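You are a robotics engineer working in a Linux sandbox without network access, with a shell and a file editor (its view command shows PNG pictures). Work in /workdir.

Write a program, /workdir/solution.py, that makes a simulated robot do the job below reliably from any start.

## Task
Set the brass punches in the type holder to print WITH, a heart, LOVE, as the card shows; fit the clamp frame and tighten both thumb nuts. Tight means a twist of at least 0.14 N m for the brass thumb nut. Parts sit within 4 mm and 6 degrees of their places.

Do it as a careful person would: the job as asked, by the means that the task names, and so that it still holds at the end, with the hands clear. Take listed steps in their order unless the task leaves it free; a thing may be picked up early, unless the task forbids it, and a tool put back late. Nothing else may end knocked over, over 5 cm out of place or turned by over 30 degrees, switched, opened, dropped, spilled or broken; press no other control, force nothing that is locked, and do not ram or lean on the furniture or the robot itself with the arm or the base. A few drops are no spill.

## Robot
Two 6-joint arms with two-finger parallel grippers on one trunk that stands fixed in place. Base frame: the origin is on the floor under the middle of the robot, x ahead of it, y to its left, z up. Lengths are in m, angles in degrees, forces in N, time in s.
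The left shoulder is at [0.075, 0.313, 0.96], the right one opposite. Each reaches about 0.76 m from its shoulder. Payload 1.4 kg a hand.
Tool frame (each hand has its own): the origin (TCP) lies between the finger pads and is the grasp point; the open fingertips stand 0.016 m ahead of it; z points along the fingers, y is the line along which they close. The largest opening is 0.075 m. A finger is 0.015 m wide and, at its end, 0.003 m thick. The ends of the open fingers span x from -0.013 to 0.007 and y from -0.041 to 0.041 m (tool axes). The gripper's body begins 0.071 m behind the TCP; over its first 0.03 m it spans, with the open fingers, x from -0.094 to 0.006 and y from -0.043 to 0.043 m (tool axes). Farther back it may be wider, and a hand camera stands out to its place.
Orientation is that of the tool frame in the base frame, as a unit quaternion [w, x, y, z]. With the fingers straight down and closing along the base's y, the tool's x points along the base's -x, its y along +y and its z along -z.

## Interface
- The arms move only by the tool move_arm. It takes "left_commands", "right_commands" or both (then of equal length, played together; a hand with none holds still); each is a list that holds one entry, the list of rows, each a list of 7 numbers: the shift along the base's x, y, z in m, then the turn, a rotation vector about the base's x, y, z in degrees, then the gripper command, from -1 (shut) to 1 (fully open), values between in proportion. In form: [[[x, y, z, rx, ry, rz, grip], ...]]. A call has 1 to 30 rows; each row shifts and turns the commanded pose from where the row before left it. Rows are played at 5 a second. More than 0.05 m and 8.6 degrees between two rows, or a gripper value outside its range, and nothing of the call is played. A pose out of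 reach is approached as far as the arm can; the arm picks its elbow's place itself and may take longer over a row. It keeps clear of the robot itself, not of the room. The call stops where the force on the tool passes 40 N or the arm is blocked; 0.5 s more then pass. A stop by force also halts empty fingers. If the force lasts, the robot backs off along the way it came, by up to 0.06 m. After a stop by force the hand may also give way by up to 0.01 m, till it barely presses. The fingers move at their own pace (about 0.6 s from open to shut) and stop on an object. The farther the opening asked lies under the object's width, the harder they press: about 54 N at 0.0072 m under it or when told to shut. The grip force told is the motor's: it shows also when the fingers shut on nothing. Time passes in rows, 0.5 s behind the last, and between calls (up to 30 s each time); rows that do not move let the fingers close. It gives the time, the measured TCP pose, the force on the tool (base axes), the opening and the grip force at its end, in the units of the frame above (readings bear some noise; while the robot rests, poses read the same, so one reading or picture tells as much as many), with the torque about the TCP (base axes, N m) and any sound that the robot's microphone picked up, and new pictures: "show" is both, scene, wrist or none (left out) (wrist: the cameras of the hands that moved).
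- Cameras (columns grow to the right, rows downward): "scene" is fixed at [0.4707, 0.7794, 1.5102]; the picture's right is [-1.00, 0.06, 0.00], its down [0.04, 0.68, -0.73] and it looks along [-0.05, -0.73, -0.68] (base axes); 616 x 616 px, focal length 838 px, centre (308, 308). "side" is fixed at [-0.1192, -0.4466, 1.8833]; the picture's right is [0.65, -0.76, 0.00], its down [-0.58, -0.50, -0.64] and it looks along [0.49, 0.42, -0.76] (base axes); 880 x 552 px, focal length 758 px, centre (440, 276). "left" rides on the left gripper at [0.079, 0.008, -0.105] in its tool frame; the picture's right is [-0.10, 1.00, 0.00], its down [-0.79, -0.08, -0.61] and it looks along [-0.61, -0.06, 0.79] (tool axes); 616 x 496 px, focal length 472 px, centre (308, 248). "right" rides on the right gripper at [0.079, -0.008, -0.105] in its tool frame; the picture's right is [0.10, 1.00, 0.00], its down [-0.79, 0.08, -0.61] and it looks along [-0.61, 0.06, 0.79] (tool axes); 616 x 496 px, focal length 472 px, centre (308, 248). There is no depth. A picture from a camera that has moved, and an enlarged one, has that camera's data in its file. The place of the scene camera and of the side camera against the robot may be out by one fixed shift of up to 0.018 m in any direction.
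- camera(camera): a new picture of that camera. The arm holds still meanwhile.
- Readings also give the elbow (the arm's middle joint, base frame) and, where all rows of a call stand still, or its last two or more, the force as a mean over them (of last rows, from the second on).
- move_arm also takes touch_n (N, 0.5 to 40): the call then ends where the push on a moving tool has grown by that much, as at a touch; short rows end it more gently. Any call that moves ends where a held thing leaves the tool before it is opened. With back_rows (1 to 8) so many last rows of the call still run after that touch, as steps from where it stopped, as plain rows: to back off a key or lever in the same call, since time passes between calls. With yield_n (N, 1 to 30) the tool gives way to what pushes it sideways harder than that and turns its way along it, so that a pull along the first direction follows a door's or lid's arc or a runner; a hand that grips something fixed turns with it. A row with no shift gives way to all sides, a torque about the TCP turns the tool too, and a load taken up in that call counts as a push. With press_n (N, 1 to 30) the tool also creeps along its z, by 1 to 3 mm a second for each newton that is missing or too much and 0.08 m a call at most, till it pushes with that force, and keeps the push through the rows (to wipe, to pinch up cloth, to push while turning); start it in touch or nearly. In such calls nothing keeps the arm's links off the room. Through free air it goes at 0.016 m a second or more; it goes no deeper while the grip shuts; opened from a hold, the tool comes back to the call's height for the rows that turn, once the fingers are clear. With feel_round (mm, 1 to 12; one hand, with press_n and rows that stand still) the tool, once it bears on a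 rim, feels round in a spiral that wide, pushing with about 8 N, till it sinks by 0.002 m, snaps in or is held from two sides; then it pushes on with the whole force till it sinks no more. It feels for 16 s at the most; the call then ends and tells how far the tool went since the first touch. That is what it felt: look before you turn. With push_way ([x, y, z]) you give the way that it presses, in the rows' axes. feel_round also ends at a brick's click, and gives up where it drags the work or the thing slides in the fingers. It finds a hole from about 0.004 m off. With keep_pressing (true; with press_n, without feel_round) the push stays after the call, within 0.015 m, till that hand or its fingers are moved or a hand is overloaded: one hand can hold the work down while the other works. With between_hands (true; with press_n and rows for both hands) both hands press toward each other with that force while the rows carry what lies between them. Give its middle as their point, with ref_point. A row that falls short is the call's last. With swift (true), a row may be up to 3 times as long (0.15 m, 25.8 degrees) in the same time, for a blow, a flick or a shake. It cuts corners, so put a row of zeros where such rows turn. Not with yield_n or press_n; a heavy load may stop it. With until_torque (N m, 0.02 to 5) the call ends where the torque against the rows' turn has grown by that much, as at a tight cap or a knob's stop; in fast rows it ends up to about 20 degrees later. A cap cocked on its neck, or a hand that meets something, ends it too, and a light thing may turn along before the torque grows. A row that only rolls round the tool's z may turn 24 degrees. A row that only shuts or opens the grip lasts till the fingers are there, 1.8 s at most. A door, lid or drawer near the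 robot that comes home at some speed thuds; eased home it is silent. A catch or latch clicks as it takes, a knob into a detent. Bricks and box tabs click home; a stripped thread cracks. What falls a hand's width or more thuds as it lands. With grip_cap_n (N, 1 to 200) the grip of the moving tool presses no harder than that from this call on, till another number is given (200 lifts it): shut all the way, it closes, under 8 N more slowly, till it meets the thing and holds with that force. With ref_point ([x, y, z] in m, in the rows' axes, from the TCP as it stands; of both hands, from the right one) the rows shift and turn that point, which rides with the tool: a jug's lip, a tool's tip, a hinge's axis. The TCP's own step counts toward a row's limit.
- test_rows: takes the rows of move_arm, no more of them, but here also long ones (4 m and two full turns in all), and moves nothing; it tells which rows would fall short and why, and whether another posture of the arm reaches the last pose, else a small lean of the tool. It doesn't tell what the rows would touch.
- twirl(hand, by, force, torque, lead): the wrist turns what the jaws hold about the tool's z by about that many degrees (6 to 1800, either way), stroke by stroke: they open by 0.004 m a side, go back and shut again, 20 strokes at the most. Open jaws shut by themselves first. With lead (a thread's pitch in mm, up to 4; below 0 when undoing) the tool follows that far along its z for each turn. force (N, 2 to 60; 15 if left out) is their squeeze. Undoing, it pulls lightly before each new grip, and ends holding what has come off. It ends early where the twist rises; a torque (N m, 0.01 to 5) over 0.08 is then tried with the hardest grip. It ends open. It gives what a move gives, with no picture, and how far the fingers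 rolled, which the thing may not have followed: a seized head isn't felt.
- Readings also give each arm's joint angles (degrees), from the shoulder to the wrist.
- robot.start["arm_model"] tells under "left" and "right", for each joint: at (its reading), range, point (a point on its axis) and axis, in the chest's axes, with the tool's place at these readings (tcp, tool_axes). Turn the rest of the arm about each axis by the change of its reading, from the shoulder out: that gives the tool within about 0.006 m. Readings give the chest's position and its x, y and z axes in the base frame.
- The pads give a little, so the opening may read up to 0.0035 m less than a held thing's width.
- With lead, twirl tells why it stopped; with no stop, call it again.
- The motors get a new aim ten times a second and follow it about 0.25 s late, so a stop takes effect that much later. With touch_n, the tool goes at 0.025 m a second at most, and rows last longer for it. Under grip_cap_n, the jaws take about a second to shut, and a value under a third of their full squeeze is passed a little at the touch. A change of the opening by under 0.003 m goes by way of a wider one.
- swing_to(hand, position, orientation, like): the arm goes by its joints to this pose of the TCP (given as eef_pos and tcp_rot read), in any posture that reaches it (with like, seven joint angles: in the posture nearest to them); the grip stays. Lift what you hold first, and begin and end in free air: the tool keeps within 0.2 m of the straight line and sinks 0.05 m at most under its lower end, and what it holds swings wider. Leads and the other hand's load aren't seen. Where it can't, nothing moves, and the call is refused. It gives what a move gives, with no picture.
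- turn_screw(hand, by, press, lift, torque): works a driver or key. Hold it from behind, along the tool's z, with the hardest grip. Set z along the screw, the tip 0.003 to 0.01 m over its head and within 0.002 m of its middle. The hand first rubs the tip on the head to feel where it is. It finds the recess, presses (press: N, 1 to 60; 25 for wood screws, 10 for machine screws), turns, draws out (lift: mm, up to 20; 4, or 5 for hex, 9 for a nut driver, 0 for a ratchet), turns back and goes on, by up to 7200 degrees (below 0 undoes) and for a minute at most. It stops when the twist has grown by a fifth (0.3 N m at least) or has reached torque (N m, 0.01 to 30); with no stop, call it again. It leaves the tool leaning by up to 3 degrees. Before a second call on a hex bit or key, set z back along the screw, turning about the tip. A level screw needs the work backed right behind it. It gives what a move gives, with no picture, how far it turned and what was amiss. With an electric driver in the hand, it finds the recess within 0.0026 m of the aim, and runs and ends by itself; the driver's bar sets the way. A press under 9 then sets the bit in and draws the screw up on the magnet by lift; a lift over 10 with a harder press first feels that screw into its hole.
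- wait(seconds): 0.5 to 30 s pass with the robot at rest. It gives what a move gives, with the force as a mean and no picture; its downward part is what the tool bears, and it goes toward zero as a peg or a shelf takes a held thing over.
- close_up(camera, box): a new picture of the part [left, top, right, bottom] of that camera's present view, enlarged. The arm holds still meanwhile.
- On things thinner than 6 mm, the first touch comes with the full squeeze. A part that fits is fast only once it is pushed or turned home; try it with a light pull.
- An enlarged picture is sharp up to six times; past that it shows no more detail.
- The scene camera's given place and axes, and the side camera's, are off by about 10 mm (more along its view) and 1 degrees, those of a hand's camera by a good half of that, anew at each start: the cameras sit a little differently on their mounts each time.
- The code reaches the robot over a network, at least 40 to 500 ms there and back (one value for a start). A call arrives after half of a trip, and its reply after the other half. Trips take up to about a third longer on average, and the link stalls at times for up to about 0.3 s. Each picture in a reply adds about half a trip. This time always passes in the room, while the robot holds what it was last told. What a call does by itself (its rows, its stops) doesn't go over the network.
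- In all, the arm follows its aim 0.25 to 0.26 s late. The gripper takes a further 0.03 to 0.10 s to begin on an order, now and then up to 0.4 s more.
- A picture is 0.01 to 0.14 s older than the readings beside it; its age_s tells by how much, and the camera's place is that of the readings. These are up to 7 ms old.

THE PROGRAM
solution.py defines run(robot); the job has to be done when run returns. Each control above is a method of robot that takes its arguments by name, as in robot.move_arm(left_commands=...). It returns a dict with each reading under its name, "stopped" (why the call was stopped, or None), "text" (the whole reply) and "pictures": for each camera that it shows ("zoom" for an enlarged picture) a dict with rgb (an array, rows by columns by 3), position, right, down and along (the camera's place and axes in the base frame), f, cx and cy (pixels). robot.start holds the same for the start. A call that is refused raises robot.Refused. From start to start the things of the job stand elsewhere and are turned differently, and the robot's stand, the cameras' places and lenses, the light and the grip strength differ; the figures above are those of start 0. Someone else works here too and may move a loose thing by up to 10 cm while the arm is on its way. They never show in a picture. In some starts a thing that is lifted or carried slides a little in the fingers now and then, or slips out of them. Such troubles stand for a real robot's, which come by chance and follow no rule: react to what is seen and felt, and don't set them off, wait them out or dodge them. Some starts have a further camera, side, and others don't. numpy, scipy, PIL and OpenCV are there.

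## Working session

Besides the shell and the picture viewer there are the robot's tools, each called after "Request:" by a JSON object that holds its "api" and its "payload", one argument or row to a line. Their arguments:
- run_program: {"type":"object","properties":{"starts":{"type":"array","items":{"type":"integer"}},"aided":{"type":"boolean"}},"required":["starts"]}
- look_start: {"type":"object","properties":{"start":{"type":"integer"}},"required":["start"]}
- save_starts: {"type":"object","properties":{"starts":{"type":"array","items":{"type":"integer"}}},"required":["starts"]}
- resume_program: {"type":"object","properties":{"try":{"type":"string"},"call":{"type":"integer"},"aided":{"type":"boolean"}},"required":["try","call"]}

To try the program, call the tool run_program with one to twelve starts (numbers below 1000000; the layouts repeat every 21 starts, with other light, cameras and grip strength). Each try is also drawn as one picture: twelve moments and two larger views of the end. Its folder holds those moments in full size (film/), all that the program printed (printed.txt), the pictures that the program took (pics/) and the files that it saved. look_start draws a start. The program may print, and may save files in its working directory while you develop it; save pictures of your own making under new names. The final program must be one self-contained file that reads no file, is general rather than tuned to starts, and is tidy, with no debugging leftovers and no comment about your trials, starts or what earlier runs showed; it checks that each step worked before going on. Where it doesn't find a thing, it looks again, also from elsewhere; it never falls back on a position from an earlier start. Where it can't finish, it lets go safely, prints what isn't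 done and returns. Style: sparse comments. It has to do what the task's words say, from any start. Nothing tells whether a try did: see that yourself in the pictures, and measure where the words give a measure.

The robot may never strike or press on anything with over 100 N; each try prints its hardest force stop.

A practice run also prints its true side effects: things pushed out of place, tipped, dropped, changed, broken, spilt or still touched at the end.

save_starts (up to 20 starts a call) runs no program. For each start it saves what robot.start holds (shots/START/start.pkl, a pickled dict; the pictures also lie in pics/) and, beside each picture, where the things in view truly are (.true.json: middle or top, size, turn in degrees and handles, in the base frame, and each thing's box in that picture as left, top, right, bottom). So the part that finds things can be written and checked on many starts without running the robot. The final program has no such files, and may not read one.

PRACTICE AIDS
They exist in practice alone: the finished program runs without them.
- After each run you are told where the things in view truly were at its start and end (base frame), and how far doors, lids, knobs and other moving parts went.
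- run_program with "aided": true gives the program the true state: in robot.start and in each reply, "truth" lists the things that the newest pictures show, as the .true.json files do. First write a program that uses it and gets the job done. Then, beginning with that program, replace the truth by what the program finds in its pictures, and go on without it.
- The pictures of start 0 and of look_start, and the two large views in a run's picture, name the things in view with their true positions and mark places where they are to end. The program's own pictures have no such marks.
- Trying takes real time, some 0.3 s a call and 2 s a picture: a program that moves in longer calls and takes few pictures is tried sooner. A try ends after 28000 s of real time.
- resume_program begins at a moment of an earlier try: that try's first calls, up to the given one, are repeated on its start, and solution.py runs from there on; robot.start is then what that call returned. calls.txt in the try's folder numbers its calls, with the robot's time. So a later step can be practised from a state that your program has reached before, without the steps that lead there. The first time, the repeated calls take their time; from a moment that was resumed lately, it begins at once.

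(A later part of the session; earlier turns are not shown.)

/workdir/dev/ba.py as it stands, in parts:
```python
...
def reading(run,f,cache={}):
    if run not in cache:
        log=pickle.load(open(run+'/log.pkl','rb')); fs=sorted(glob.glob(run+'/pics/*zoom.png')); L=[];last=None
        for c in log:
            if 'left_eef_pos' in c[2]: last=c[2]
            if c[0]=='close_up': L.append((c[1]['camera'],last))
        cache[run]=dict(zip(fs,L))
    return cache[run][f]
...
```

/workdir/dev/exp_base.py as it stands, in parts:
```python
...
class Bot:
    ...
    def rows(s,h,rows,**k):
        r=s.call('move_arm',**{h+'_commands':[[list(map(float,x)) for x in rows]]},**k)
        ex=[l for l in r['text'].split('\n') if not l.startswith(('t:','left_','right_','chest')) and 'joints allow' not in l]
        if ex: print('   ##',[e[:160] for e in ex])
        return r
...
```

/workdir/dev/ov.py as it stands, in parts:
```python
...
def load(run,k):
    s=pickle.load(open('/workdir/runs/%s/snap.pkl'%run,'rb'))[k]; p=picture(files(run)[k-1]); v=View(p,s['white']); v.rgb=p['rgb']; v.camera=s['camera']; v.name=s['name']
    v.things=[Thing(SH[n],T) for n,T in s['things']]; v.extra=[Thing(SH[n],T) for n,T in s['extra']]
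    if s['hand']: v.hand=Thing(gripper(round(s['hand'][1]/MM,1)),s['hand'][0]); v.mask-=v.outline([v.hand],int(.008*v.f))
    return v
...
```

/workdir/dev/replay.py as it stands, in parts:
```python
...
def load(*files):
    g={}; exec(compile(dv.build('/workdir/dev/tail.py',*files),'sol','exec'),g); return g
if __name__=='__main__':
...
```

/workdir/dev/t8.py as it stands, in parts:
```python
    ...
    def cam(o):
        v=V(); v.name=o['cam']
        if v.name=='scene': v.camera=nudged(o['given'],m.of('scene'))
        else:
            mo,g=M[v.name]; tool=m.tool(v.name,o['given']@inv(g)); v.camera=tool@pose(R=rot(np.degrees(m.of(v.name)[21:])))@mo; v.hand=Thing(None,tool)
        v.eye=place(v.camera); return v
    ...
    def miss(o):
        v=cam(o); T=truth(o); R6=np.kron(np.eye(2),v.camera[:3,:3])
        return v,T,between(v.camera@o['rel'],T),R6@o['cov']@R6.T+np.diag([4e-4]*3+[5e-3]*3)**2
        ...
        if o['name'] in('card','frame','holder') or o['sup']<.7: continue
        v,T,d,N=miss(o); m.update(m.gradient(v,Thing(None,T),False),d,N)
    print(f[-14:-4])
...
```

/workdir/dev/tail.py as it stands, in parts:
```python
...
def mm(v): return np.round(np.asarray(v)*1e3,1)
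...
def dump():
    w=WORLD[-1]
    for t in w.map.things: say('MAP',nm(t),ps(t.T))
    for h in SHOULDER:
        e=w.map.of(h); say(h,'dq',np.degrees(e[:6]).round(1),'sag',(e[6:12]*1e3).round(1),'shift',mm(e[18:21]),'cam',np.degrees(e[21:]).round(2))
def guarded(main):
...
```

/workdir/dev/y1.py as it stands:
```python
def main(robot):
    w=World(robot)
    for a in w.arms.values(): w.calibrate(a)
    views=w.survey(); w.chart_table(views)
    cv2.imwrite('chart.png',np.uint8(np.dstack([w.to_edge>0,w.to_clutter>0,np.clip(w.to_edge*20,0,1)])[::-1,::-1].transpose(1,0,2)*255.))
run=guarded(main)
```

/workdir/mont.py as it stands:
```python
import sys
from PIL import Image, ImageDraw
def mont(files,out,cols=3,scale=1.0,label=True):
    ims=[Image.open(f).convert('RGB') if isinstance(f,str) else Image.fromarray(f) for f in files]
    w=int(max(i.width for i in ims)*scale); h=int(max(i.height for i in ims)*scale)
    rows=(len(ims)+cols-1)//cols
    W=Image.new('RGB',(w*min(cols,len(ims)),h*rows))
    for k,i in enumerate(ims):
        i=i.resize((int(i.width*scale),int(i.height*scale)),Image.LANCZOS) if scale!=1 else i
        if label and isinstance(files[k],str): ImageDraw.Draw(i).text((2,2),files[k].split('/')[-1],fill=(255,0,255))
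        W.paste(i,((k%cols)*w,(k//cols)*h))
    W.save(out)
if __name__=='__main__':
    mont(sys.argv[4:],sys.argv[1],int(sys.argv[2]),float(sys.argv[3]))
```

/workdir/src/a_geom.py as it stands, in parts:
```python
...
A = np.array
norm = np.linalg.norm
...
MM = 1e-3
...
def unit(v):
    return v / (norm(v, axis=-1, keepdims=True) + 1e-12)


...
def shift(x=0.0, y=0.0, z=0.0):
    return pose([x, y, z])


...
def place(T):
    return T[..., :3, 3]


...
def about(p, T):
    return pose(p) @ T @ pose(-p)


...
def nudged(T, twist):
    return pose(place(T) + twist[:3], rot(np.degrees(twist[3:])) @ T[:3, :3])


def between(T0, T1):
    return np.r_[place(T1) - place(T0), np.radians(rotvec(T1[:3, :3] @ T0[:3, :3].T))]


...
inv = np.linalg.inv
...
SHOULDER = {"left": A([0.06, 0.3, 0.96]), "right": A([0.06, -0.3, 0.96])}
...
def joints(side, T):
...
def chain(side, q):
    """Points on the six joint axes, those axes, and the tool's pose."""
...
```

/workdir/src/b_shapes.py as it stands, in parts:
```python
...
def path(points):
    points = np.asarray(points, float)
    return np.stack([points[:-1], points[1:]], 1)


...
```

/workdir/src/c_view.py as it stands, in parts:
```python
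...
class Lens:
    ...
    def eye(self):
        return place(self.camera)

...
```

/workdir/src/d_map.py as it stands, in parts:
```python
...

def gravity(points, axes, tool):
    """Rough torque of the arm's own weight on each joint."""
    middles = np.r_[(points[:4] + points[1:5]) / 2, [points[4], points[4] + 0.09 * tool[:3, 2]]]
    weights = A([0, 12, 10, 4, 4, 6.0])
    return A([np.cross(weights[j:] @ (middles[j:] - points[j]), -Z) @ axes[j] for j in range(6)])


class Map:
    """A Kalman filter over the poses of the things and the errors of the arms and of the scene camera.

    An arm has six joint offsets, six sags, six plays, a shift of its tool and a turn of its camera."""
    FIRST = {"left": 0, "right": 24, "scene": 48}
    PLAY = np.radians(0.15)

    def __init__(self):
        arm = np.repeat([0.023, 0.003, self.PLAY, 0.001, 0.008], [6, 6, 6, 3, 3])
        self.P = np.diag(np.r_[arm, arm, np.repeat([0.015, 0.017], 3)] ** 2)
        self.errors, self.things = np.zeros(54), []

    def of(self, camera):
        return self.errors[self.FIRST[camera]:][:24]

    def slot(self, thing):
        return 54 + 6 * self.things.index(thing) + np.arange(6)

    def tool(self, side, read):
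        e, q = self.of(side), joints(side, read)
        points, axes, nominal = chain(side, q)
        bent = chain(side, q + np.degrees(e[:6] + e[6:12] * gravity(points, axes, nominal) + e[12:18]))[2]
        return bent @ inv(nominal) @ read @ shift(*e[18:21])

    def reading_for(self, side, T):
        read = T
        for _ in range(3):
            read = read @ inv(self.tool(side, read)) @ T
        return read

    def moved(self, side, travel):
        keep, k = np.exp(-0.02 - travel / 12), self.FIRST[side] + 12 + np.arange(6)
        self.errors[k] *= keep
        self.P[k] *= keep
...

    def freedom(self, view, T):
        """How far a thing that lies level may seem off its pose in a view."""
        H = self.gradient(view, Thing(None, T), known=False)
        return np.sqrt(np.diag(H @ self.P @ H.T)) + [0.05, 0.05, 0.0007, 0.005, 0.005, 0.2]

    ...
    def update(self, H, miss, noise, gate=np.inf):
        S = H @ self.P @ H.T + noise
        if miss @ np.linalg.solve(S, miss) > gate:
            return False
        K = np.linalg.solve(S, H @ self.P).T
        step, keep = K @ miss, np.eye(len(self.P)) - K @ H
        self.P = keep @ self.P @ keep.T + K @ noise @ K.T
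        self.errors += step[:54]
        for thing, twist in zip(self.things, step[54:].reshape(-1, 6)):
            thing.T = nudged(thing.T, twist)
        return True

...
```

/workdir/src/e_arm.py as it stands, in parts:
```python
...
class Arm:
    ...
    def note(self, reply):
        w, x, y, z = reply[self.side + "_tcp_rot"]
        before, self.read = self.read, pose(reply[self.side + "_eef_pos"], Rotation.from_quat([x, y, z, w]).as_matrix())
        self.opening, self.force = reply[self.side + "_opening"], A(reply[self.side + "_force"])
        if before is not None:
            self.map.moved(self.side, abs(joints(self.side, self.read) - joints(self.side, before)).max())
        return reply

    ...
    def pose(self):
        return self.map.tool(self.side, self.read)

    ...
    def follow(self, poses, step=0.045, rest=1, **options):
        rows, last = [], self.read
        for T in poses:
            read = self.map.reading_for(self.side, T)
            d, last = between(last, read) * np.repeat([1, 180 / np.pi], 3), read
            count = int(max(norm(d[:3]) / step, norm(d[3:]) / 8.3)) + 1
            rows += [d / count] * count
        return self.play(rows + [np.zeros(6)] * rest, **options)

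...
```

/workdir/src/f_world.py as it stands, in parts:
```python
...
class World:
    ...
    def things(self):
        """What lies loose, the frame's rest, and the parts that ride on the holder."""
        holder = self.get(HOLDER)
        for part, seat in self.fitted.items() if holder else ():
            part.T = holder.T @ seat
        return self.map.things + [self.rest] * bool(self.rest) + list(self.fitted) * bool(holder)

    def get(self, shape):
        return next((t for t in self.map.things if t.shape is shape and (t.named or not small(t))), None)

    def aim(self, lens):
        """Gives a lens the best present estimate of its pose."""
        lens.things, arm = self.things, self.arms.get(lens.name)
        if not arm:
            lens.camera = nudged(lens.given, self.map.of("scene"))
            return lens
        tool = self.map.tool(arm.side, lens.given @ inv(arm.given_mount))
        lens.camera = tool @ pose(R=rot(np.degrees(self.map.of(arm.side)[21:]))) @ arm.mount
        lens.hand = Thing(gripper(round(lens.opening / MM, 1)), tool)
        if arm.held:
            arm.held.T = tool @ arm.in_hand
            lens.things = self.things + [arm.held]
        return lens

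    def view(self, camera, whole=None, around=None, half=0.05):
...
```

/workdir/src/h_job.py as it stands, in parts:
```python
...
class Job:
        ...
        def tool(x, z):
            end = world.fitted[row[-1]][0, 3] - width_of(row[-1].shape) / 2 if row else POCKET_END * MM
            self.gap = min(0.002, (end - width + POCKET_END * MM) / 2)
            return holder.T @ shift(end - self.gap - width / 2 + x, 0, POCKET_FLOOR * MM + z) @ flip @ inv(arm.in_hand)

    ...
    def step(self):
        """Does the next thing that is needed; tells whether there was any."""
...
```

View /workdir/v/m.png

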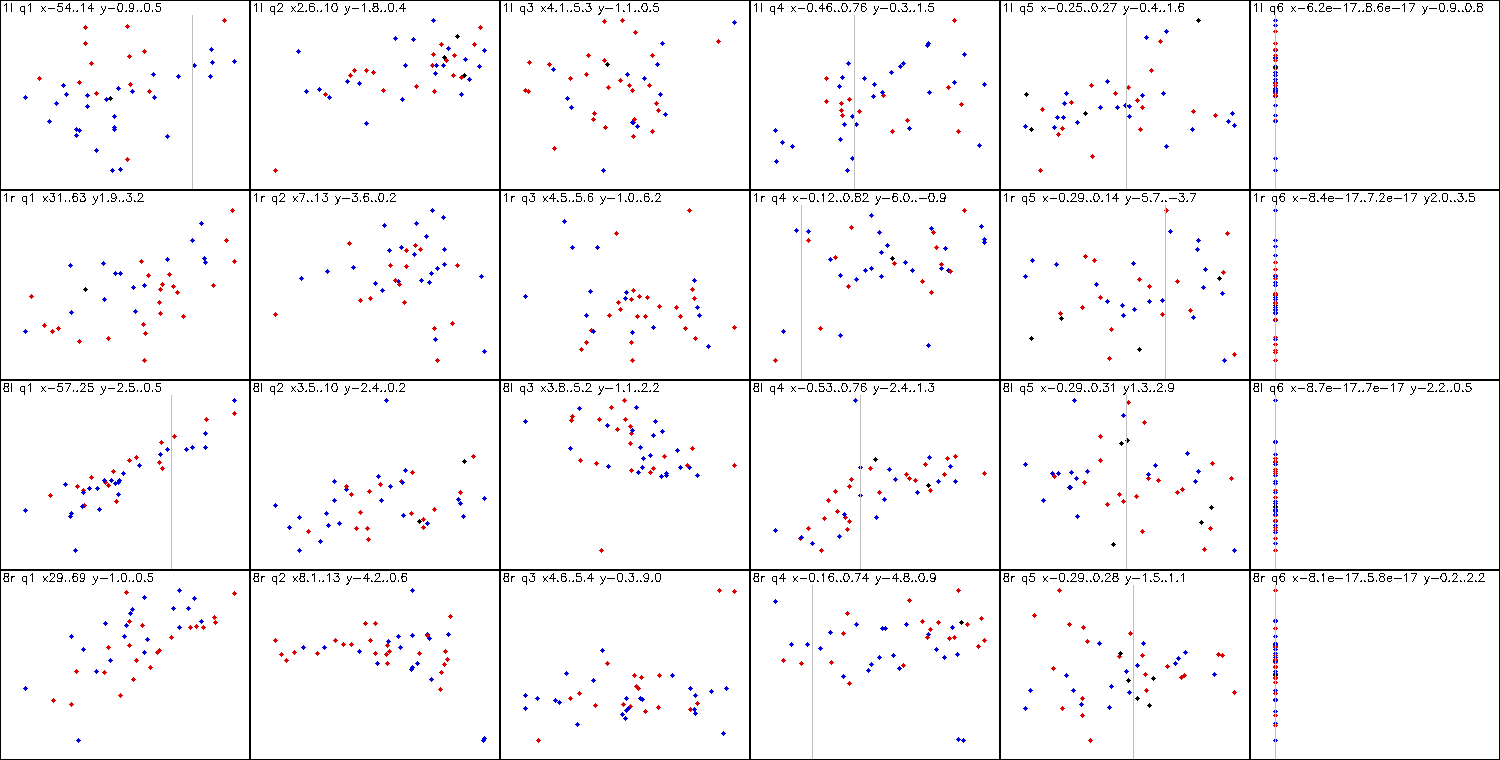

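```bash
cd /workdir && cat > dev/z1c.py <<'E'
import sys; sys.path[:0]=['/workdir/dev']
from dv import *
D=pickle.load(open('v/z1.pkl','rb'))
def blocks(o,M):
    h=o['h']; q=joints(h,o['read']); pts,ax,tool=chain(h,q); C=o['read']@M[h][0]; p=place(C)
    sc=lambda pts,ax: np.c_[np.cross(ax,p-pts),ax].T
    S=sc(pts,ax); g=gravity(pts,ax,tool); r=np.radians(q); tr=lambda V: np.r_[A(V).T,np.zeros((3,len(V)))]
    dist=np.mean([rel[2,3] for _,rel,_ in o['obs']])
    B=dict(off=(S,.03),sag=(S*g,.005),cam=(sc(place(tool),tool[:3,:3].T),.008),sh=(tr(tool[:3,:3].T),.001),sh2=(tr(tool[:3,:3].T),.006),
      base=(tr(np.eye(3)),.01),btilt=(sc(SHOULDER[h],np.eye(3)[:2]),.01),gain=(S*(r-np.radians([0,50,70,30,0,0])),.02),
      ecc=(np.c_[S*np.sin(r),S*np.cos(r)],.02),ecc2=(np.c_[S*np.sin(2*r),S*np.cos(2*r)],.01),
      link=(tr([unit(pts[2]-pts[1]),unit(pts[3]-pts[2]),unit(pts[4]-pts[3]),ax[1]]),.003),
      lash=(S*np.tanh(g/.03),.01),dirn=(S*np.sign(np.delete(o['qs'][-1]-o['qs'][-2],2)),.005),foc=(tr([C[:3,2]*dist]),.02),
      g6=(S[:,5:]*(np.cross(tool[:3,0],-Z)@ax[5]),.02), g45=(S[:,3:5]*(ax[3:5]@np.cross(tool[:3,0],-Z)),.02))
    return B,between(C,o['cam'])
def fit(s,h,keys,play=0.0,show=False):
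    out,M=D[s]; rows=[]
    for o in out:
        if o['h']==h:
            B,d=blocks(o,M); S=B['off'][0]; N=o['P']+np.radians(play)**2*S@S.T
            rows.append((np.hstack([B[k][0] for k in keys]),d,inv(N),N))
    pr=np.concatenate([np.full(B[k][0].shape[1],B[k][1]) for k in keys]); w=np.ones(len(rows))
    for it in range(5):
        Hs=sum(k*J.T@W@J for k,(J,d,W,N) in zip(w,rows))+np.diag(pr**-2.); x=np.linalg.solve(Hs,sum(k*J.T@W@d for k,(J,d,W,N) in zip(w,rows)))
        chi=A([(d-J@x)@W@(d-J@x) for J,d,W,N in rows]); w=1/(1+chi/(4*np.median(chi)))*1.25
    if show:
        i=0; t=[]
        for k in keys: n=B[k][0].shape[1]; u=57.3 if k in('off','cam','btilt','ecc','lash','dirn','g6','g45','ecc2') else 1e3; t.append('%s %s'%(k,(x[i:i+n]*u).round(1))); i+=n
        print('  ',s,h[0],'; '.join(t))
    return np.median(chi),np.mean(np.minimum(chi,10*np.median(chi)))
AR=[(s,h) for s in '18' for h in SHOULDER]
if __name__=='__main__':
  base=['off','sag','cam','sh']
  for extra in ([],['sh2'],['base'],['btilt'],['gain'],['ecc'],['link'],['lash'],['dirn'],['foc'],['g6','g45'],['base','sh2'],['gain','sh2'],['gain','sh2','foc'],['base','btilt','link','sh2'],['ecc','sh2','foc'],['gain','sh2','foc','lash'],['gain','sh2','foc','base','link','btilt']):
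    print('%-45s'%extra,' '.join('%6.1f/%-6.1f'%fit(s,h,base+extra) for s,h in AR))
E
python dev/z1c.py
```

```text
[]                                              43.5/62.4    162.8/221.4   119.5/152.9   110.3/150.0 
['sh2']                                         44.0/62.5    161.6/221.6   121.0/152.8   109.7/150.1 
['base']                                        46.4/59.4    107.5/126.5    60.4/72.8    110.7/135.2 
['btilt']                                       34.5/59.6    166.5/218.0    84.0/107.4    81.9/102.2 
['gain']                                        48.7/57.1    122.2/213.7    81.6/90.3     99.5/137.8 
['ecc']                                         37.5/49.0    127.1/206.8    69.9/82.5     99.5/134.1 
['link']                                        46.2/56.7    101.0/166.9    99.4/138.3    91.9/140.4 
['lash']                                        41.6/57.1    160.3/218.9   113.4/150.2   123.6/143.6 
['dirn']                                        23.4/26.6     97.3/126.3   105.5/110.1    60.0/80.4  
['foc']                                         40.8/61.6    157.7/221.6   109.4/144.4   109.0/147.6 
['g6', 'g45']                                   42.5/61.6    127.6/218.7    89.9/147.1   102.6/147.3 
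['base', 'sh2']                                 46.3/59.4    104.4/126.5    60.5/72.8    113.0/135.2 
['gain', 'sh2']                                 48.6/57.1    120.5/213.7    81.3/90.3     99.5/137.8 
['gain', 'sh2', 'foc']                          48.2/57.0    119.4/213.8    78.0/87.4    100.6/136.3 
['base', 'btilt', 'link', 'sh2']                36.6/49.5     85.1/111.9    49.0/56.5     63.7/89.4  
['ecc', 'sh2', 'foc']                           34.4/48.6    126.5/207.0    68.5/79.6    101.4/132.4 
['gain', 'sh2', 'foc', 'lash']                  39.3/51.2    124.1/211.7    81.0/84.6     99.2/131.9 
['gain', 'sh2', 'foc', 'base', 'link', 'btilt']   36.3/49.5     83.2/108.5    42.6/53.5     64.7/88.0  
```

```bash
cd /workdir && cat > dev/z1d.py <<'E'
from z1c import *
base=['off','sag','cam','sh']; al=['dirn','base','btilt','link','gain','lash','foc','sh2','g6','g45','ecc','ecc2']
print('%-30s'%'all',' '.join('%6.1f/%-6.1f'%fit(s,h,base+al) for s,h in AR))
for k in al: print('%-30s'%('-'+k),' '.join('%6.1f/%-6.1f'%fit(s,h,base+[a for a in al if a!=k]) for s,h in AR))
for ks in (['dirn','base'],['dirn','base','btilt'],['dirn','base','btilt','link'],['dirn','base','btilt','link','lash']):
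    for play in (0,.05,.1,.2): print('%-40s'%ks,play,' '.join('%6.1f/%-6.1f'%fit(s,h,base+ks,play) for s,h in AR))
for s,h in AR: fit(s,h,base+['dirn','base','btilt','link','lash'],.05,True)
E
cd dev && cd .. && PYTHONPATH=dev python dev/z1d.py
```

```text
Traceback (most recent call last):
  File "/workdir/dev/z1d.py", line 1, in <module>
    from z1c import *
  File "/workdir/dev/z1c.py", line 2, in <module>
    from dv import *
  File "/workdir/dev/dv.py", line 6, in <module>
    exec(compile(build(),'sol','exec'))
    ~~~~^^^^^^^^^^^^^^^^^^^^^^^^^^^^^^^
  File "sol", line 5, in <module>
    return ''.join(open(f).read() for f in sorted(glob.glob('/workdir/src/*.py'))+list(extra))
    ^^^^^^
ModuleNotFoundError: No module named 'cv2'
```

```bash
cd /workdir && python dev/z1d.py
```

```text
all                               7.1/10.3      4.4/7.6       7.7/14.1      9.2/13.5  
-dirn                            21.3/35.0     68.4/91.6     31.9/46.6     44.8/68.6  
-base                             8.6/11.7     37.8/54.0     17.0/27.4     10.7/15.1  
-btilt                           11.9/15.2     11.2/15.1     15.9/21.9     30.5/35.9  
-link                             7.3/10.6      4.7/8.1       8.1/14.7     10.6/14.1  
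-gain                             7.0/10.4      4.8/7.8       7.5/14.1      9.4/13.6  
-lash                             8.2/11.0      4.5/7.8       9.0/15.3      8.7/14.9  
-foc                              7.0/10.4      4.9/8.0       7.2/14.4      9.2/13.5  
-sh2                              7.1/10.3      4.5/7.7       7.4/14.1      9.5/13.6  
-g6                               7.1/10.3      4.6/7.7       8.0/14.2      9.0/13.7  
-g45                              6.6/10.4      3.4/7.9       9.1/14.8      9.5/13.5  
-ecc                              6.8/10.5      5.0/7.8       8.3/14.8      9.7/13.6  
-ecc2                             7.6/10.7      5.9/8.3       9.4/15.2      9.9/13.9  
['dirn', 'base']                         0   20.3/25.2     15.3/24.2     37.1/42.0     47.4/56.8  
['dirn', 'base']                         0.05    4.4/5.3       3.2/4.0       8.2/8.2       8.1/9.9   
['dirn', 'base']                         0.1    2.4/2.9       1.8/2.1       3.6/4.0       4.5/5.3   
['dirn', 'base']                         0.2    1.3/1.7       0.9/1.2       1.6/1.9       2.3/2.8   
['dirn', 'base', 'btilt']                0   18.0/21.4      6.7/12.6     23.4/31.6     15.5/22.1  
['dirn', 'base', 'btilt']                0.05    3.2/3.9       2.2/2.8       4.5/4.8       3.8/4.9   
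['dirn', 'base', 'btilt']                0.1    1.6/2.2       1.4/1.7       2.1/2.4       2.3/3.1   
['dirn', 'base', 'btilt']                0.2    1.0/1.4       0.7/1.0       0.9/1.2       1.4/2.0   
['dirn', 'base', 'btilt', 'link']        0   13.8/16.1      6.2/10.7     18.0/25.7     13.3/19.4  
['dirn', 'base', 'btilt', 'link']        0.05    2.3/3.0       1.6/2.3       2.8/3.7       3.5/3.8   
['dirn', 'base', 'btilt', 'link']        0.1    1.4/1.8       1.1/1.4       1.5/1.8       2.2/2.5   
['dirn', 'base', 'btilt', 'link']        0.2    0.9/1.2       0.6/0.9       0.9/0.9       1.3/1.6   
['dirn', 'base', 'btilt', 'link', 'lash'] 0    9.7/14.4      5.1/9.6      11.0/22.0      9.6/16.2  
['dirn', 'base', 'btilt', 'link', 'lash'] 0.05    2.0/2.8       1.4/2.1       2.6/3.3       3.0/3.5   
['dirn', 'base', 'btilt', 'link', 'lash'] 0.1    1.3/1.7       1.0/1.3       1.4/1.6       1.9/2.3   
['dirn', 'base', 'btilt', 'link', 'lash'] 0.2    0.8/1.2       0.6/0.8       0.7/0.8       1.0/1.6   
   1 l off [0.  0.1 0.1 0.2 0.  0.4]; sag [ 0.   0.6 -0.9  6.5  6.2 -0. ]; cam [-0.  -0.2 -0.1]; sh [ 0.6  0.6 -0.3]; dirn [ 0.1 -0.  -0.  -0.  -0.   0. ]; base [-2.1 -0.5  0. ]; btilt [ 0.1 -0.5]; link [2.  1.3 0.1 0.5]; lash [ 0.   0.   0.   0.1  0.1 -0. ]
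   1 r off [ 1.   0.1  0.2 -3.4 -3.8  1.3]; sag [ 0.   0.8 -0.1  5.5  6.7  0. ]; cam [0.1 0.3 0.1]; sh [-0.3  0.2 -1.3]; dirn [-0.1 -0.1  0.  -0.   0.  -0. ]; base [-15.4   1.    3.7]; btilt [ 0.1 -0.6]; link [1.5 2.1 0.2 0.1]; lash [0.  0.  0.  0.  0.1 0. ]
   8 l off [-0.4  0.   0.4 -1.8  1.7 -0.6]; sag [ 0.   1.  -0.1  8.1  4.6  0. ]; cam [ 0.2  0.1 -0. ]; sh [ 1.5 -0.   0.2]; dirn [ 0.1 -0.  -0.  -0.  -0.   0. ]; base [-8.1 -0.2  4.1]; btilt [ 0.1 -0.9]; link [ 1.6  2.6  1.  -0.6]; lash [0.  0.  0.  0.1 0.1 0. ]
   8 r off [-0.2  0.6  0.2 -0.9  0.6  1.1]; sag [0.  1.  0.2 4.6 5.4 0. ]; cam [-0.  -0.2 -0. ]; sh [ 1.3  0.7 -0.8]; dirn [-0.1 -0.  -0.   0.   0.  -0. ]; base [-5.7 -7.5  1.5]; btilt [ 0.  -1.2]; link [ 2.3  3.1 -0.6  0.3]; lash [0.  0.1 0.  0.  0.1 0. ]
```

```bash
cd /workdir && cat > dev/z1e.py <<'E'
import z1c
from z1c import *
for s in '18':
    L,S=pickle.load(open('runs/015_start%s/log.pkl'%s,'rb')); ks=[k for k,c in enumerate(L) if c[2].get('pictures')]
    fs=[f for f in sorted(glob.glob('runs/015_start%s/pics/*.png'%s)) if '/000_' not in f]; K=dict(zip(fs,ks))
    for o in D[s][0]: o['path']=A([joints(o['h'],rd(c[2],o['h'])) for c in L[:K[o['file']]] if 'left_eef_pos' in c[2]][-6:])
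b0=z1c.blocks; W=[.2]
def blocks(o,M):
    B,d=b0(o,M); s=np.zeros(6)
    for dq in np.diff(o['path'],axis=0): s=np.clip(s+dq/W[0],-1,1)
    B['dirn']=(B['off'][0]*s,.005); return B,d
z1c.blocks=blocks
ks=['off','sag','cam','sh','dirn','base','btilt','link']
for w in (.02,.05,.1,.2,.4,.8):
    W[0]=w; print(w,' '.join('%6.1f/%-6.1f'%fit(s,h,ks+['lash'],0.0) for s,h in AR))
W[0]=.1
import re
src=open('dev/z1c.py').read()
for s,h in AR:
    out,M=D[s]; rows=[]
    for o in out:
        if o['h']==h: B,d=blocks(o,M); S=B['off'][0]; rows.append((np.hstack([B[k][0] for k in ks+['lash']]),d,inv(o['P']+np.radians(.03)**2*S@S.T)))
    pr=np.concatenate([np.full(B[k][0].shape[1],B[k][1]) for k in ks+['lash']]); Hs=sum(J.T@W_@J for J,d,W_ in rows)+np.diag(pr**-2.); x=np.linalg.solve(Hs,sum(J.T@W_@d for J,d,W_ in rows)); sd=np.sqrt(np.diag(inv(Hs)))
    print(s,h,'dirn',np.degrees(x[18:24]).round(2),'sd',np.degrees(sd[18:24]).round(2),'lash',np.degrees(x[-6:]).round(2),'sag sd',(sd[6:12]*1e3).round(1))
E
python dev/z1e.py
```

```text
0.02   10.6/16.3      7.0/12.6     12.6/21.9      9.4/16.5  
0.05   10.7/16.2      6.8/12.4     12.8/22.2      9.4/16.0  
0.1   11.1/14.2      6.2/10.0     13.9/22.3      8.0/14.3  
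0.2   10.7/14.5      5.5/8.8      15.3/22.1      8.3/17.0  
0.4   13.3/15.8      8.0/15.6     14.7/32.6     16.8/35.3  
0.8   18.2/27.4     17.2/34.6     19.0/41.2     24.9/47.4  
1 left dirn [-0.12 -0.04 -0.02 -0.03 -0.03 -0.  ] sd [0.01 0.01 0.01 0.02 0.01 0.02] lash [ 0.   -0.    0.02  0.05  0.05 -0.  ] sag sd [5.  0.2 0.9 1.9 3.3 5. ]
1 right dirn [-0.14 -0.06 -0.   -0.01 -0.03 -0.02] sd [0.01 0.01 0.02 0.02 0.01 0.02] lash [0.   0.   0.04 0.02 0.09 0.  ] sag sd [5.  0.3 1.  2.  3.7 5. ]
8 left dirn [-0.12 -0.03 -0.   -0.01 -0.03 -0.03] sd [0.01 0.01 0.01 0.01 0.01 0.01] lash [ 0.   -0.02  0.05  0.07  0.09  0.  ] sag sd [5.  0.3 0.8 1.8 2.9 5. ]
8 right dirn [-0.13 -0.04 -0.    0.   -0.06 -0.02] sd [0.01 0.01 0.02 0.02 0.01 0.02] lash [0.   0.07 0.02 0.04 0.13 0.  ] sag sd [5.  0.3 1.2 2.1 3.4 5. ]
```

```bash
cd /workdir && python - <<'E'
s=open('src/d_map.py').read()
a=s.index('def gravity'); b=s.index('    def freedom')
s=s[:a]+'''def gravity(points, axes, tool):
    """Rough torque of the arm's own weight on each joint; its sign also decides on which side a gear's play lies."""
    middles = np.r_[(points[:4] + points[1:5]) / 2, [points[4], points[4] + 0.09 * tool[:3, 2]]]
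    weights = A([0, 12, 10, 4, 4, 6.0])
    torque = A([np.cross(weights[j:] @ (middles[j:] - points[j]), -Z) @ axes[j] for j in range(6)])
    return torque + 0.2 * np.tanh(torque / 0.03)


OFFSET, SAG, PLAY, TIP_SHIFT, CAMERA_TURN, FOOT, STRETCH = np.split(np.arange(32), [6, 12, 18, 21, 24, 30])
BACKLASH, JITTER = A([0.125, 0.04, 0.01, 0.015, 0.04, 0.02]), np.radians([0.1, 0.07, 0.07, 0.1, 0.12, 0.12])


class Map:
    """A Kalman filter over the errors of the arms and of the scene camera, and over the poses of the things."""
    FIRST, ERRORS = {"left": 0, "right": 32, "scene": 64}, 70

    def __init__(self):
        mean, spread = np.zeros((2, 32))
        mean[SAG], mean[STRETCH], mean[FOOT] = A([0, 0.8, 0, 6, 6, 0]) * MM, 2 * MM, [0, 0, 0, 0, -0.008, 0]
        spread[OFFSET], spread[SAG] = np.radians([1, 0.6, 0.6, 2.5, 2.5, 2.5]), A([0, 0.5, 0.8, 2.5, 2.5, 0]) * MM
        spread[PLAY], spread[TIP_SHIFT], spread[CAMERA_TURN], spread[STRETCH] = JITTER, 0.8 * MM, 0.005, 2 * MM
        spread[FOOT] = [0.009, 0.009, 0.005, 0.012, 0.012, 0]
        self.P = np.diag(np.r_[spread, spread, np.repeat([0.015, 0.017], 3)] ** 2)
        self.errors, self.things = np.r_[mean, mean, np.zeros(6)], []
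        self.slack = {side: np.zeros(6) for side in SHOULDER}

    def of(self, camera):
        return self.errors[self.FIRST[camera]:][:32]

    def slot(self, thing):
        return self.ERRORS + 6 * self.things.index(thing) + np.arange(6)

    def tool(self, side, read, slack=None):
        """The true pose of a hand for its reading."""
        e, q = self.of(side), joints(side, read)
        points, axes, nominal = chain(side, q)
        q += np.degrees(e[OFFSET] + e[SAG] * gravity(points, axes, nominal) + e[PLAY])
        bent = pose(e[STRETCH] @ unit(points[2:4] - points[1:3])) @ chain(
            side, q + (self.slack[side] if slack is None else slack))[2]
        return about(SHOULDER[side], nudged(np.eye(4), e[FOOT])) @ bent @ inv(nominal) @ read @ shift(*e[TIP_SHIFT])

    def reading_for(self, side, T, now):
        """The reading at which a hand will truly be at a pose, once the gears have taken up their backlash."""
        read, slack = T, self.slack[side]
        for k in range(4):
            if k == 3:
                slack = np.clip(slack - 8 * (joints(side, read) - joints(side, now)), -BACKLASH, BACKLASH)
            read = read @ inv(self.tool(side, read, slack)) @ T
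        return read

    def moved(self, side, turns):
        self.slack[side] = np.clip(self.slack[side] - turns, -BACKLASH, BACKLASH)
        keep, k = np.exp(-0.05 - abs(turns).max() / 12), self.FIRST[side] + PLAY
        self.errors[k] *= keep
        self.P[k] *= keep
        self.P[:, k] *= keep
        self.P[k, k] += (1 - keep ** 2) * JITTER ** 2

    def gradient(self, view, thing, known=True):
        """How the errors would show in the thing's pose, as the view gives it."""
        H, p, first = np.zeros((6, len(self.P))), place(thing.T), self.FIRST[view.name]
        screws = lambda points, axes: np.c_[np.cross(axes, p - points), axes].T
        slides = np.eye(6, 3)
        if view.name == "scene":
            H[:, first:first + 6] = np.c_[slides, screws(view.eye, np.eye(3))]
        else:
            points, axes, tool = chain(view.name, joints(view.name, view.hand.T))
            S = screws(points, axes)
            H[:, first:first + 32] = np.c_[
                S, S * gravity(points, axes, tool), S, slides @ tool[:3, :3], screws(place(tool), tool[:3, :3].T),
                slides, screws(points[0], np.eye(3)), slides @ unit(points[2:4] - points[1:3]).T]
        if known:
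            H[:, self.slot(thing)] = -np.eye(6)
        return H

'''+s[b:]
s=s.replace("self.errors += step[:54]","self.errors += step[:self.ERRORS]").replace("step[54:]","step[self.ERRORS:]")
open('src/d_map.py','w').write(s)
s=open('src/e_arm.py').read()
s=s.replace("self.map.moved(self.side, abs(joints(self.side, self.read) - joints(self.side, before)).max())","self.map.moved(self.side, joints(self.side, self.read) - joints(self.side, before))")
s=s.replace("self.map.reading_for(self.side, T)","self.map.reading_for(self.side, T, self.read)")
open('src/e_arm.py','w').write(s)
s=open('src/f_world.py').read()
s=s.replace("self.map.of(arm.side)[21:]","self.map.of(arm.side)[CAMERA_TURN]")
open('src/f_world.py','w').write(s)
s=open('dev/tail.py').read()
s=s.replace("'cam',np.degrees(e[21:]).round(2))","'cam',np.degrees(e[21:24]).round(2),'foot',mm(e[24:27]),np.degrees(e[27:29]).round(1),'link',mm(e[30:]))")
open('dev/tail.py','w').write(s)
s=open('dev/t8.py').read()
s=s.replace("m.of(v.name)[21:]","m.of(v.name)[21:24]").replace("e[21:]","e[21:24]").replace("        v,T,d,N=miss(o); m.update","        if o['cam']!='scene' and norm(place(o['given'])-last.get(o['cam'],0))>.001: m.moved(o['cam'],np.full(6,50.)); m.slack[o['cam']]*=0; last[o['cam']]=place(o['given'])\n        v,T,d,N=miss(o); m.update").replace("rows=[]","rows=[]; last={}")
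open('dev/t8.py','w').write(s)
E
python dev/t8.py | cut -c1-420; cd v; (python ../dev/replay.py ../runs/014_start0 ../dev/y1.py &  python ../dev/replay.py ../runs/013_start3 ../dev/y1.py; wait;  python ../dev/replay.py ../runs/013_start5 ../dev/y1.py &  python ../dev/replay.py ../runs/013_start17 ../dev/y1.py; wait)
```

```text
013_start0
   l dq [ 0.2 -0.4 -0.1 -2.8  0.  -1.9] sag [ 0.6 -0.1  5.1] cam [ 0.1 -0.1 -0. ] tcp err [ 2.6  0.9  0.9  0.2 -3.4  2.2]
   r dq [-0.3 -0.   0.4  2.4  0.3  2.8] sag [0.8 0.2 6.3] cam [ 0.  -0.1  0. ] tcp err [-0.6 -1.7  1.6  0.3  2.4 -3.1]
     sO(22|0.9 8mm 0.7°) lT(8|0.8 1mm 0.9°) lboa(18|0.9 2mm 0.6°) lfra(2|0.8 2mm 0.6°) lhol(5|0.7 4mm 0.4°) lhea(65|0.8 7mm 0.8°) lA(79|0.7 8mm 0.8°) lfra(2|0.8 8mm 0.5°) lhol(2|0.8 5mm 0.2°) lboa(1|0.9 3mm 0.3°) lfra(0|0.8 3mm 0.2°) lboa(1|0.7 1mm 0.6°) rnut(13|0.7 3mm 0.6°) rfra(6|0.7 11mm 2.6°) rcar(21|0.8 16mm 2.9°) rnut(5|0.8 1mm 0.7°) rfra(3|0.7 5mm 3.5°) rnut(1|0.8 0mm 0.9°) rboa(0|0.7 7mm 1.7°) rcar(4|0.9 3mm
13_start17
   l dq [ 0.  -0.2 -0.  -2.3 -0.1  0.8] sag [0.7 0.1 6.5] cam [-0.  -0.1  0. ] tcp err [ 1.8  0.7  2.6 -0.  -2.9 -0.9]
   r dq [ 0.3 -0.2 -0.1 -2.5  0.3 -2.9] sag [ 0.7 -0.1  5.9] cam [-0.  -0.1 -0. ] tcp err [ 3.4 -1.4  1.5  0.3 -3.   3.2]
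     sI(17|0.8 15mm 0.7°) lboa(1|0.9 4mm 3.8°) lT(2|0.9 0mm 0.5°) lboa(3|0.9 1mm 0.1°) lhol(3|0.8 6mm 0.4°) lA(15|0.8 3mm 0.7°) lE(10|0.7 2mm 0.5°) lO(11|0.9 3mm 1.0°) lboa(6|0.8 2mm 0.2°) lfra(5|0.9 6mm 0.9°) lhol(4|0.7 5mm 0.7°) lN(14|0.9 2mm 0.3°) lE(11|0.8 1mm 0.5°) lboa(1|0.7 1mm 0.6°) lfra(3|0.9 6mm 0.5°) lhol(5|0.8 6mm 0.6°) rfra(12|0.7 3mm 2.8°) rhol(17|0.6 8mm 2.4°) rboa(4|0.9 4mm 0.2°) rfra(9|0.8 2mm 0.4°) 
013_start3
   l dq [ 0.4  0.   0.   1.1 -0.8 -2. ] sag [ 0.8 -0.   6. ] cam [ 0.1  0.1 -0.1] tcp err [-0.3  2.5  2.2 -0.6  1.   2.5]
   r dq [-0.1 -0.3  0.   0.1 -0.4  0.6] sag [0.7 0.  6.4] cam [-0.  -0.1  0. ] tcp err [ 2.2 -4.5  6.3 -0.4 -0.6 -0.7]
     sH(23|0.9 4mm 2.1°) sH(15|0.9 3mm 1.9°) lboa(6|0.9 3mm 0.8°) lV(26|0.8 3mm 0.8°) lT(37|0.8 5mm 0.6°) lF(18|0.6 2mm 0.8°) lboa(11|0.7 2mm 0.2°) lhol(117|0.6 30mm 1.4°) lboa(4|1.0 1mm 0.6°) lfra(12|0.7 4mm 1.4°) lhol(103|0.6 18mm 1.0°) lboa(2|0.9 2mm 0.8°) lfra(5|0.8 2mm 1.3°) lboa(0|0.9 1mm 0.4°) rfra(0|0.7 5mm 0.5°) rhol(14|0.6 12mm 1.1°) rnut(3|0.8 1mm 0.7°) rfra(3|0.8 1mm 0.6°) rhol(37|0.8 3mm 0.8°) rcar(47|0.
013_start5
   l dq [ 0.1 -0.4 -0.1 -2.8 -0.6  0.9] sag [ 0.5 -0.1  5.8] cam [-0. -0.  0.] tcp err [ 2.2  2.5  2.9 -0.4 -3.6 -0.8]
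   r dq [-0.3 -0.2  0.1 -0.2  0.8  5.3] sag [0.7 0.1 5.9] cam [-0.  -0.1  0.1] tcp err [ 2.4 -0.5  2.4  1.  -0.6 -5.6]
     sL(27|0.9 2mm 2.0°) lboa(4|0.7 6mm 3.4°) lO(49|0.5 9mm 2.0°) lboa(8|0.8 2mm 0.2°) lN(11|0.8 2mm 0.4°) lboa(3|0.7 8mm 0.5°) lfra(3|0.8 7mm 0.6°) lhol(9|0.7 6mm 0.8°) lboa(0|1.0 1mm 0.3°) lfra(4|0.8 5mm 0.6°) rhol(2|0.7 5mm 1.9°) rcar(10|0.7 28mm 3.8°) rnut(2|0.8 2mm 1.3°) rboa(1|0.9 6mm 1.9°) rfra(7|0.6 2mm 1.2°) rhol(6|0.5 4mm 0.6°) rcar(23|0.8 8mm 0.8°) rboa(7|0.7 4mm 0.7°) rfra(4|0.6 4mm 1.8°) rhol(1|0.6 2mm 1
014_start0
   l dq [ 0.5 -0.3 -0.  -3.  -0.2 -1.6] sag [ 0.6 -0.   5.8] cam [-0.  -0.1 -0. ] tcp err [ 3.1  2.   0.5 -0.4 -3.6  2. ]
   r dq [-1.1  0.1  0.2  1.9  0.4  2. ] sag [0.8 0.1 6.5] cam [-0.   0.1  0. ] tcp err [-4.6 -6.6  0.9  0.1  2.  -3.1]
     sO(22|0.9 8mm 0.7°) lboa(6|0.9 13mm 3.6°) lfra(6|0.8 15mm 1.3°) lhol(14|0.8 6mm 1.4°) lboa(5|0.9 2mm 0.6°) lfra(2|0.8 2mm 0.5°) lhol(13|0.7 4mm 0.9°) lhea(38|0.8 7mm 1.2°) lA(44|0.7 7mm 0.5°) lboa(3|0.9 1mm 0.7°) lboa(15|0.7 2mm 1.4°) lboa(1|0.9 6mm 0.6°) lfra(2|0.9 4mm 0.5°) rW(31|0.8 3mm 0.5°) rnut(8|0.8 3mm 1.7°) rnut(10|0.8 2mm 0.8°) rboa(0|1.0 6mm 2.2°) rcar(38|0.7 15mm 1.9°) rcar(26|0.8 5mm 2.4°) rcar(9|0.
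calls 48 pics 28 t 92.7 cpu 29
shift [ 4.9  1.6 -0.7] board(-0,0,0|t0 y-1) frame(-1,-1,-0|t0 y-1) W(0,2,-1|t0 y0) H(-0,1,-1|t0 y1) A(1,-1,1|t0 y-1) O(-0,0,-1|t0 y-1) V(-0,1,-1|t0 y-0) N(0,-1,0|t0 y-1) heart(-1,-1,-1|t0 y-1) E(-1,-1,-1|t0 y-0) I(-1,-2,-1|t0 y-1) T(0,0,-1|t0 y-1) L(-0,2,-1|t0 y-0) nut(-1,-3,1|t0 y0) nut(-1,-3,1|t0 y0) F(1,-1,-1|t1 y-1) holder(3,-3,-0|t0 y-0) card(7,-4,-0|t0 y-1) | misses 0 things 18
calls 52 pics 32 t 78.2 cpu 46
shift [11.5 12.  -0.3] board(2,0,1|t0 y1) T(1,-1,-1|t0 y0) E?(2,-0,1|t-1 y-72) I(1,0,1|t0 y-53) O(5,1,-1|t0 y1) heart(3,3,-1|t0 y0) V(0,2,-1|t0 y1) H(3,-2,-2|t0 y1) N(3,2,2|t0 y1) F(3,2,0|t1 y1) L(-0,1,-1|t0 y0) A(-6,2,6|t1 y1) W(-12,-7,1|t2 y-0) nut(-11,-7,0|t0 y0) nut(-13,-10,1|t0 y0) card(4,-18,-0|t0 y0) | misses 5 things 16
calls 47 pics 27 t 83.2 cpu 26
shift [6.8 4.6 0.3] board(-1,-0,0|t0 y0) frame(-0,-1,0|t0 y-0) O(-0,1,-1|t0 y-0) E?(-0,-1,0|t-0 y-75) T(-1,0,-1|t0 y1) W(-0,1,-1|t0 y0) L(1,-1,1|t2 y-1) nut(-2,-3,1|t0 y0) V(-1,1,-1|t0 y-0) nut(-1,-2,1|t0 y0) H(0,1,-1|t0 y-1) A(2,-3,4|t0 y0) heart(-1,0,-3|t0 y0) N(-0,-1,-0|t1 y1) I(1,0,-1|t0 y-0) holder(1,0,-0|t0 y0) card(6,-2,-0|t0 y-0) | misses 1 things 18
calls 52 pics 32 t 98.7 cpu 52
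shift [10.6  0.6 -0.5] board(0,0,1|t0 y-1) frame(-0,-1,0|t0 y-1) holder(2,-1,-0|t0 y-0) V?(-0,-1,0|t0 y-12) heart(-0,-2,-1|t0 y0) H(1,1,-1|t0 y-1) T(-0,1,-1|t0 y-0) O(1,0,-1|t0 y-1) W(-1,1,-1|t0 y-1) A(1,0,-0|t1 y-1) E(1,0,-0|t0 y-1) I(-1,-2,-1|t0 y-1) N(-0,-0,0|t0 y-1) nut(-1,-4,1|t0 y-0) nut(-1,-6,1|t0 y-0) L(-1,-0,-1|t0 y-0) | misses 1 things 17
```

```bash
cd /workdir && grep -v "^ *[0-9]* p[0-9]* *[0-9]* MAP" v/trace0.txt | cut -c1-150 | sed -n 1,48p
```

```text
  5 p2       8 mount left [ 1.9  4.4 -1.3] [-0.22 -0.13  0.15]
 10 p4      16 mount right [ 0.5 -6.  -4.9] [-0.37 -0.06  0.42]
 14 p5      20   NEW s board [565.4 204.7 760. ] yaw 90.5 tilt 0.0 d [  0.4   4.2 -14.6] sup 0.94 tint 0.90 let 0.00 sh 1.00
 14 p5      20   NEW s frame [558.7 -33.  772. ] yaw -93.4 tilt 0.0 d [-0.   0.1  0.1] sup 0.89 tint 0.62 let 0.00 sh 1.00
 14 p5      20   NEW s holder [653.1 -29.3 760. ] yaw -91.7 tilt 0.0 d [ 0.  -0.  -0.1] sup 0.68 tint 0.89 let 0.00 sh 1.00
 15 p6      20   NEW s T [458.  217.5 760. ] yaw -90.8 tilt 0.2 d [ 1.  -3.1 -0.7] sup 0.79 tint 0.95 let 0.95 sh 1.00
 15 p6      20   NEW s E? [458.5 240.7 762.1] yaw -177.0 tilt 88.6 d [0. 0. 0.] sup 0.90 tint 0.96 let 0.00 sh 0.99
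 16 p7      20   NEW s I [544.3 291.1 764.4] yaw 10.4 tilt 90.0 d [0.6 2.4 3.3] sup 0.93 tint 0.96 let 0.98 sh 1.00
 17 p8      20   NEW s O [683.5 143.9 759.8] yaw -13.8 tilt 0.2 d [-0.8  4.1  6. ] sup 0.92 tint 0.95 let 0.95 sh 1.00
 18 p9      20   NEW s W [486.5  33.  759.9] yaw 25.3 tilt 0.1 d [-0.3  1.8  2.3] sup 0.95 tint 0.85 let 0.94 sh 1.00
 19 p10     20   NEW s heart [686.2 248.6 760. ] yaw -47.9 tilt 0.1 d [-0.5  1.4  1.3] sup 0.91 tint 0.83 let 0.98 sh 1.00
 20 p11     20   NEW s V [612.5 342.3 760. ] yaw 82.5 tilt 0.0 d [-0.2  1.   1.5] sup 0.93 tint 0.84 let 0.94 sh 1.00
 21 p12     20   NEW s H [493.1 156.  769.6] yaw 78.4 tilt 9.2 d [0. 0. 0.] sup 0.93 tint 0.87 let 0.96 sh 0.92
 22 p13     20   NEW s N [568.1 183.3 770.3] yaw 90.6 tilt 0.3 d [0. 0. 0.] sup 0.94 tint 0.90 let 0.95 sh 0.86
 23 p14     20   saw s O [685.2 144.4 759.9] yaw -13.7 tilt 0.1 d [1.3 0.5 0. ] sup 0.91 tint 0.96 let 0.96 sh 0.82
 23 p14     20   NEW s F [631.6 183.6 769.4] yaw -89.0 tilt 1.2 d [0. 0. 0.] sup 0.88 tint 0.86 let 0.93 sh 0.85
 24 p15     20   NEW s nut [496.  -53.7 760. ] yaw 3.6 tilt 0.0 d [ 0.3 -7.7 -7.2] sup 0.91 tint 0.90 let 0.00 sh 1.00
 25 p16     20   NEW s nut [ 494.6 -167.2  760. ] yaw -1.4 tilt 0.0 d [ 0.2 -8.2 -6.8] sup 0.87 tint 0.89 let 0.00 sh 1.00
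 26 p17     20   NEW s L [531.9 347.  760. ] yaw -161.7 tilt 0.0 d [-0.2  1.4  2.4] sup 0.91 tint 0.76 let 0.93 sh 1.00
 28 p18     40   saw l board [567.8 205.5 760.1] yaw 90.6 tilt 0.1 d [-1.   3.3 -0. ] sup 0.94 tint 0.96 let 0.00 sh 0.20
 28 p18     40   saw l frame [567.7 -34.1 772. ] yaw -93.3 tilt 0.0 d [ 5.8 -0.3  0. ] sup 0.73 tint 0.67 let 0.00 sh 0.89
 28 p18     40   saw l holder [662.9 -30.8 760. ] yaw -91.7 tilt 0.0 d [0.3 0.9 0. ] sup 0.78 tint 0.72 let 0.00 sh 0.86
 30 p19     44   saw l board [577.8 202.2 760. ] yaw 90.5 tilt 0.0 d [ 4.2 -0.7 -0. ] sup 0.90 tint 0.91 let 0.00 sh 0.80
 30 p19     44   saw l frame [571.9 -35.2 772. ] yaw -93.2 tilt 0.0 d [-0.   0.3 -0. ] sup 0.81 tint 0.69 let 0.00 sh 0.76
 30 p19     44   saw l holder [667.1 -31.5 760. ] yaw -91.7 tilt 0.0 d [-0.   0.1 -0. ] sup 0.73 tint 0.75 let 0.00 sh 0.90
 31 p20     44   NEW l A [631.9 261.  774.7] yaw -89.0 tilt 0.7 d [0. 0. 0.] sup 0.71 tint 0.87 let 0.89 sh 1.00
 33 p21     49   saw l board [578.  203.2 760. ] yaw 90.6 tilt 0.1 d [-0.2  0.4 -0. ] sup 0.87 tint 0.92 let 0.00 sh 0.61
 35 p22     52   saw l board [577.8 203.6 760. ] yaw 90.6 tilt 0.0 d [-0.2  0.4 -0. ] sup 0.77 tint 0.93 let 0.00 sh 0.68
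 37 p23     55   saw l board [578.1 203.6 760. ] yaw 90.6 tilt 0.0 d [ 0.3  0.  -0. ] sup 0.85 tint 0.87 let 0.00 sh 0.29
 37 p23     55   saw l frame [572.  -33.8 772. ] yaw -93.3 tilt 0.0 d [ 0. -0.  0.] sup 0.85 tint 0.68 let 0.00 sh 0.54
 40 p24     62   saw r board [583.6 208.8 760. ] yaw 90.7 tilt 0.0 d [ 5.6  5.2 -0. ] sup 0.63 tint 0.72 let 0.00 sh 0.84
 40 p24     62   miss r frame
 40 p24     62   miss r holder
 41 p25     62   saw r W [480.3  29.6 769.5] yaw 25.1 tilt 1.4 d [-23.2 -11.6   9.6] sup 0.84 tint 0.84 let 0.96 sh 1.00
 42 p26     62   miss r H
 42 p26     62   miss r N
 43 p27     62   saw r nut [493.1 -52.3 760. ] yaw 7.8 tilt 0.1 d [-17.7  -6.5   0. ] sup 0.67 tint 0.95 let 0.00 sh 1.00
 44 p28     62   saw r nut [ 486.8 -165.6  760.1] yaw -1.8 tilt 0.1 d [-21.4  -6.1   0. ] sup 0.82 tint 0.92 let 0.00 sh 0.93
 46 p29     67   saw r board [582.7 209.5 760. ] yaw 90.6 tilt 0.0 d [-0.4  1.   0. ] sup 0.96 tint 0.90 let 0.00 sh 0.24
 46 p29     67   miss r holder
 46 p29     67   NEW r card [ 647.4 -255.8  760. ] yaw -95.3 tilt 0.0 d [ 0.  0. -0.] sup 0.71 tint 0.85 let 0.00 sh 0.95
 48 p30     71   saw r card [ 648.4 -254.8  760. ] yaw -95.4 tilt 0.0 d [1. 1. 0.] sup 0.72 tint 0.85 let 0.00 sh 0.95
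 50 p31     74   saw r card [ 648.6 -255.8  760. ] yaw -94.7 tilt 0.0 d [ 0.2 -1.   0. ] sup 0.89 tint 0.79 let 0.00 sh 0.64
 52 p32     78 left dq [ 0.9 -0.1 -0.2 -3.1  0.  -1.8] sag [ 0.   0.8 -0.2  5.4  6.1  0. ] shift [-0.1 -0.1  0.1] cam [-0.05  0.02 -0.01] foot [-4.   
 52 p32     78 right dq [-0.5  0.2  0.2  0.1  0.4  2.6] sag [0.  0.9 0.1 6.  6.1 0. ] shift [0.  0.1 0.1] cam [ 0.04 -0.02  0.02] foot [ -9.  -11.1  -
```

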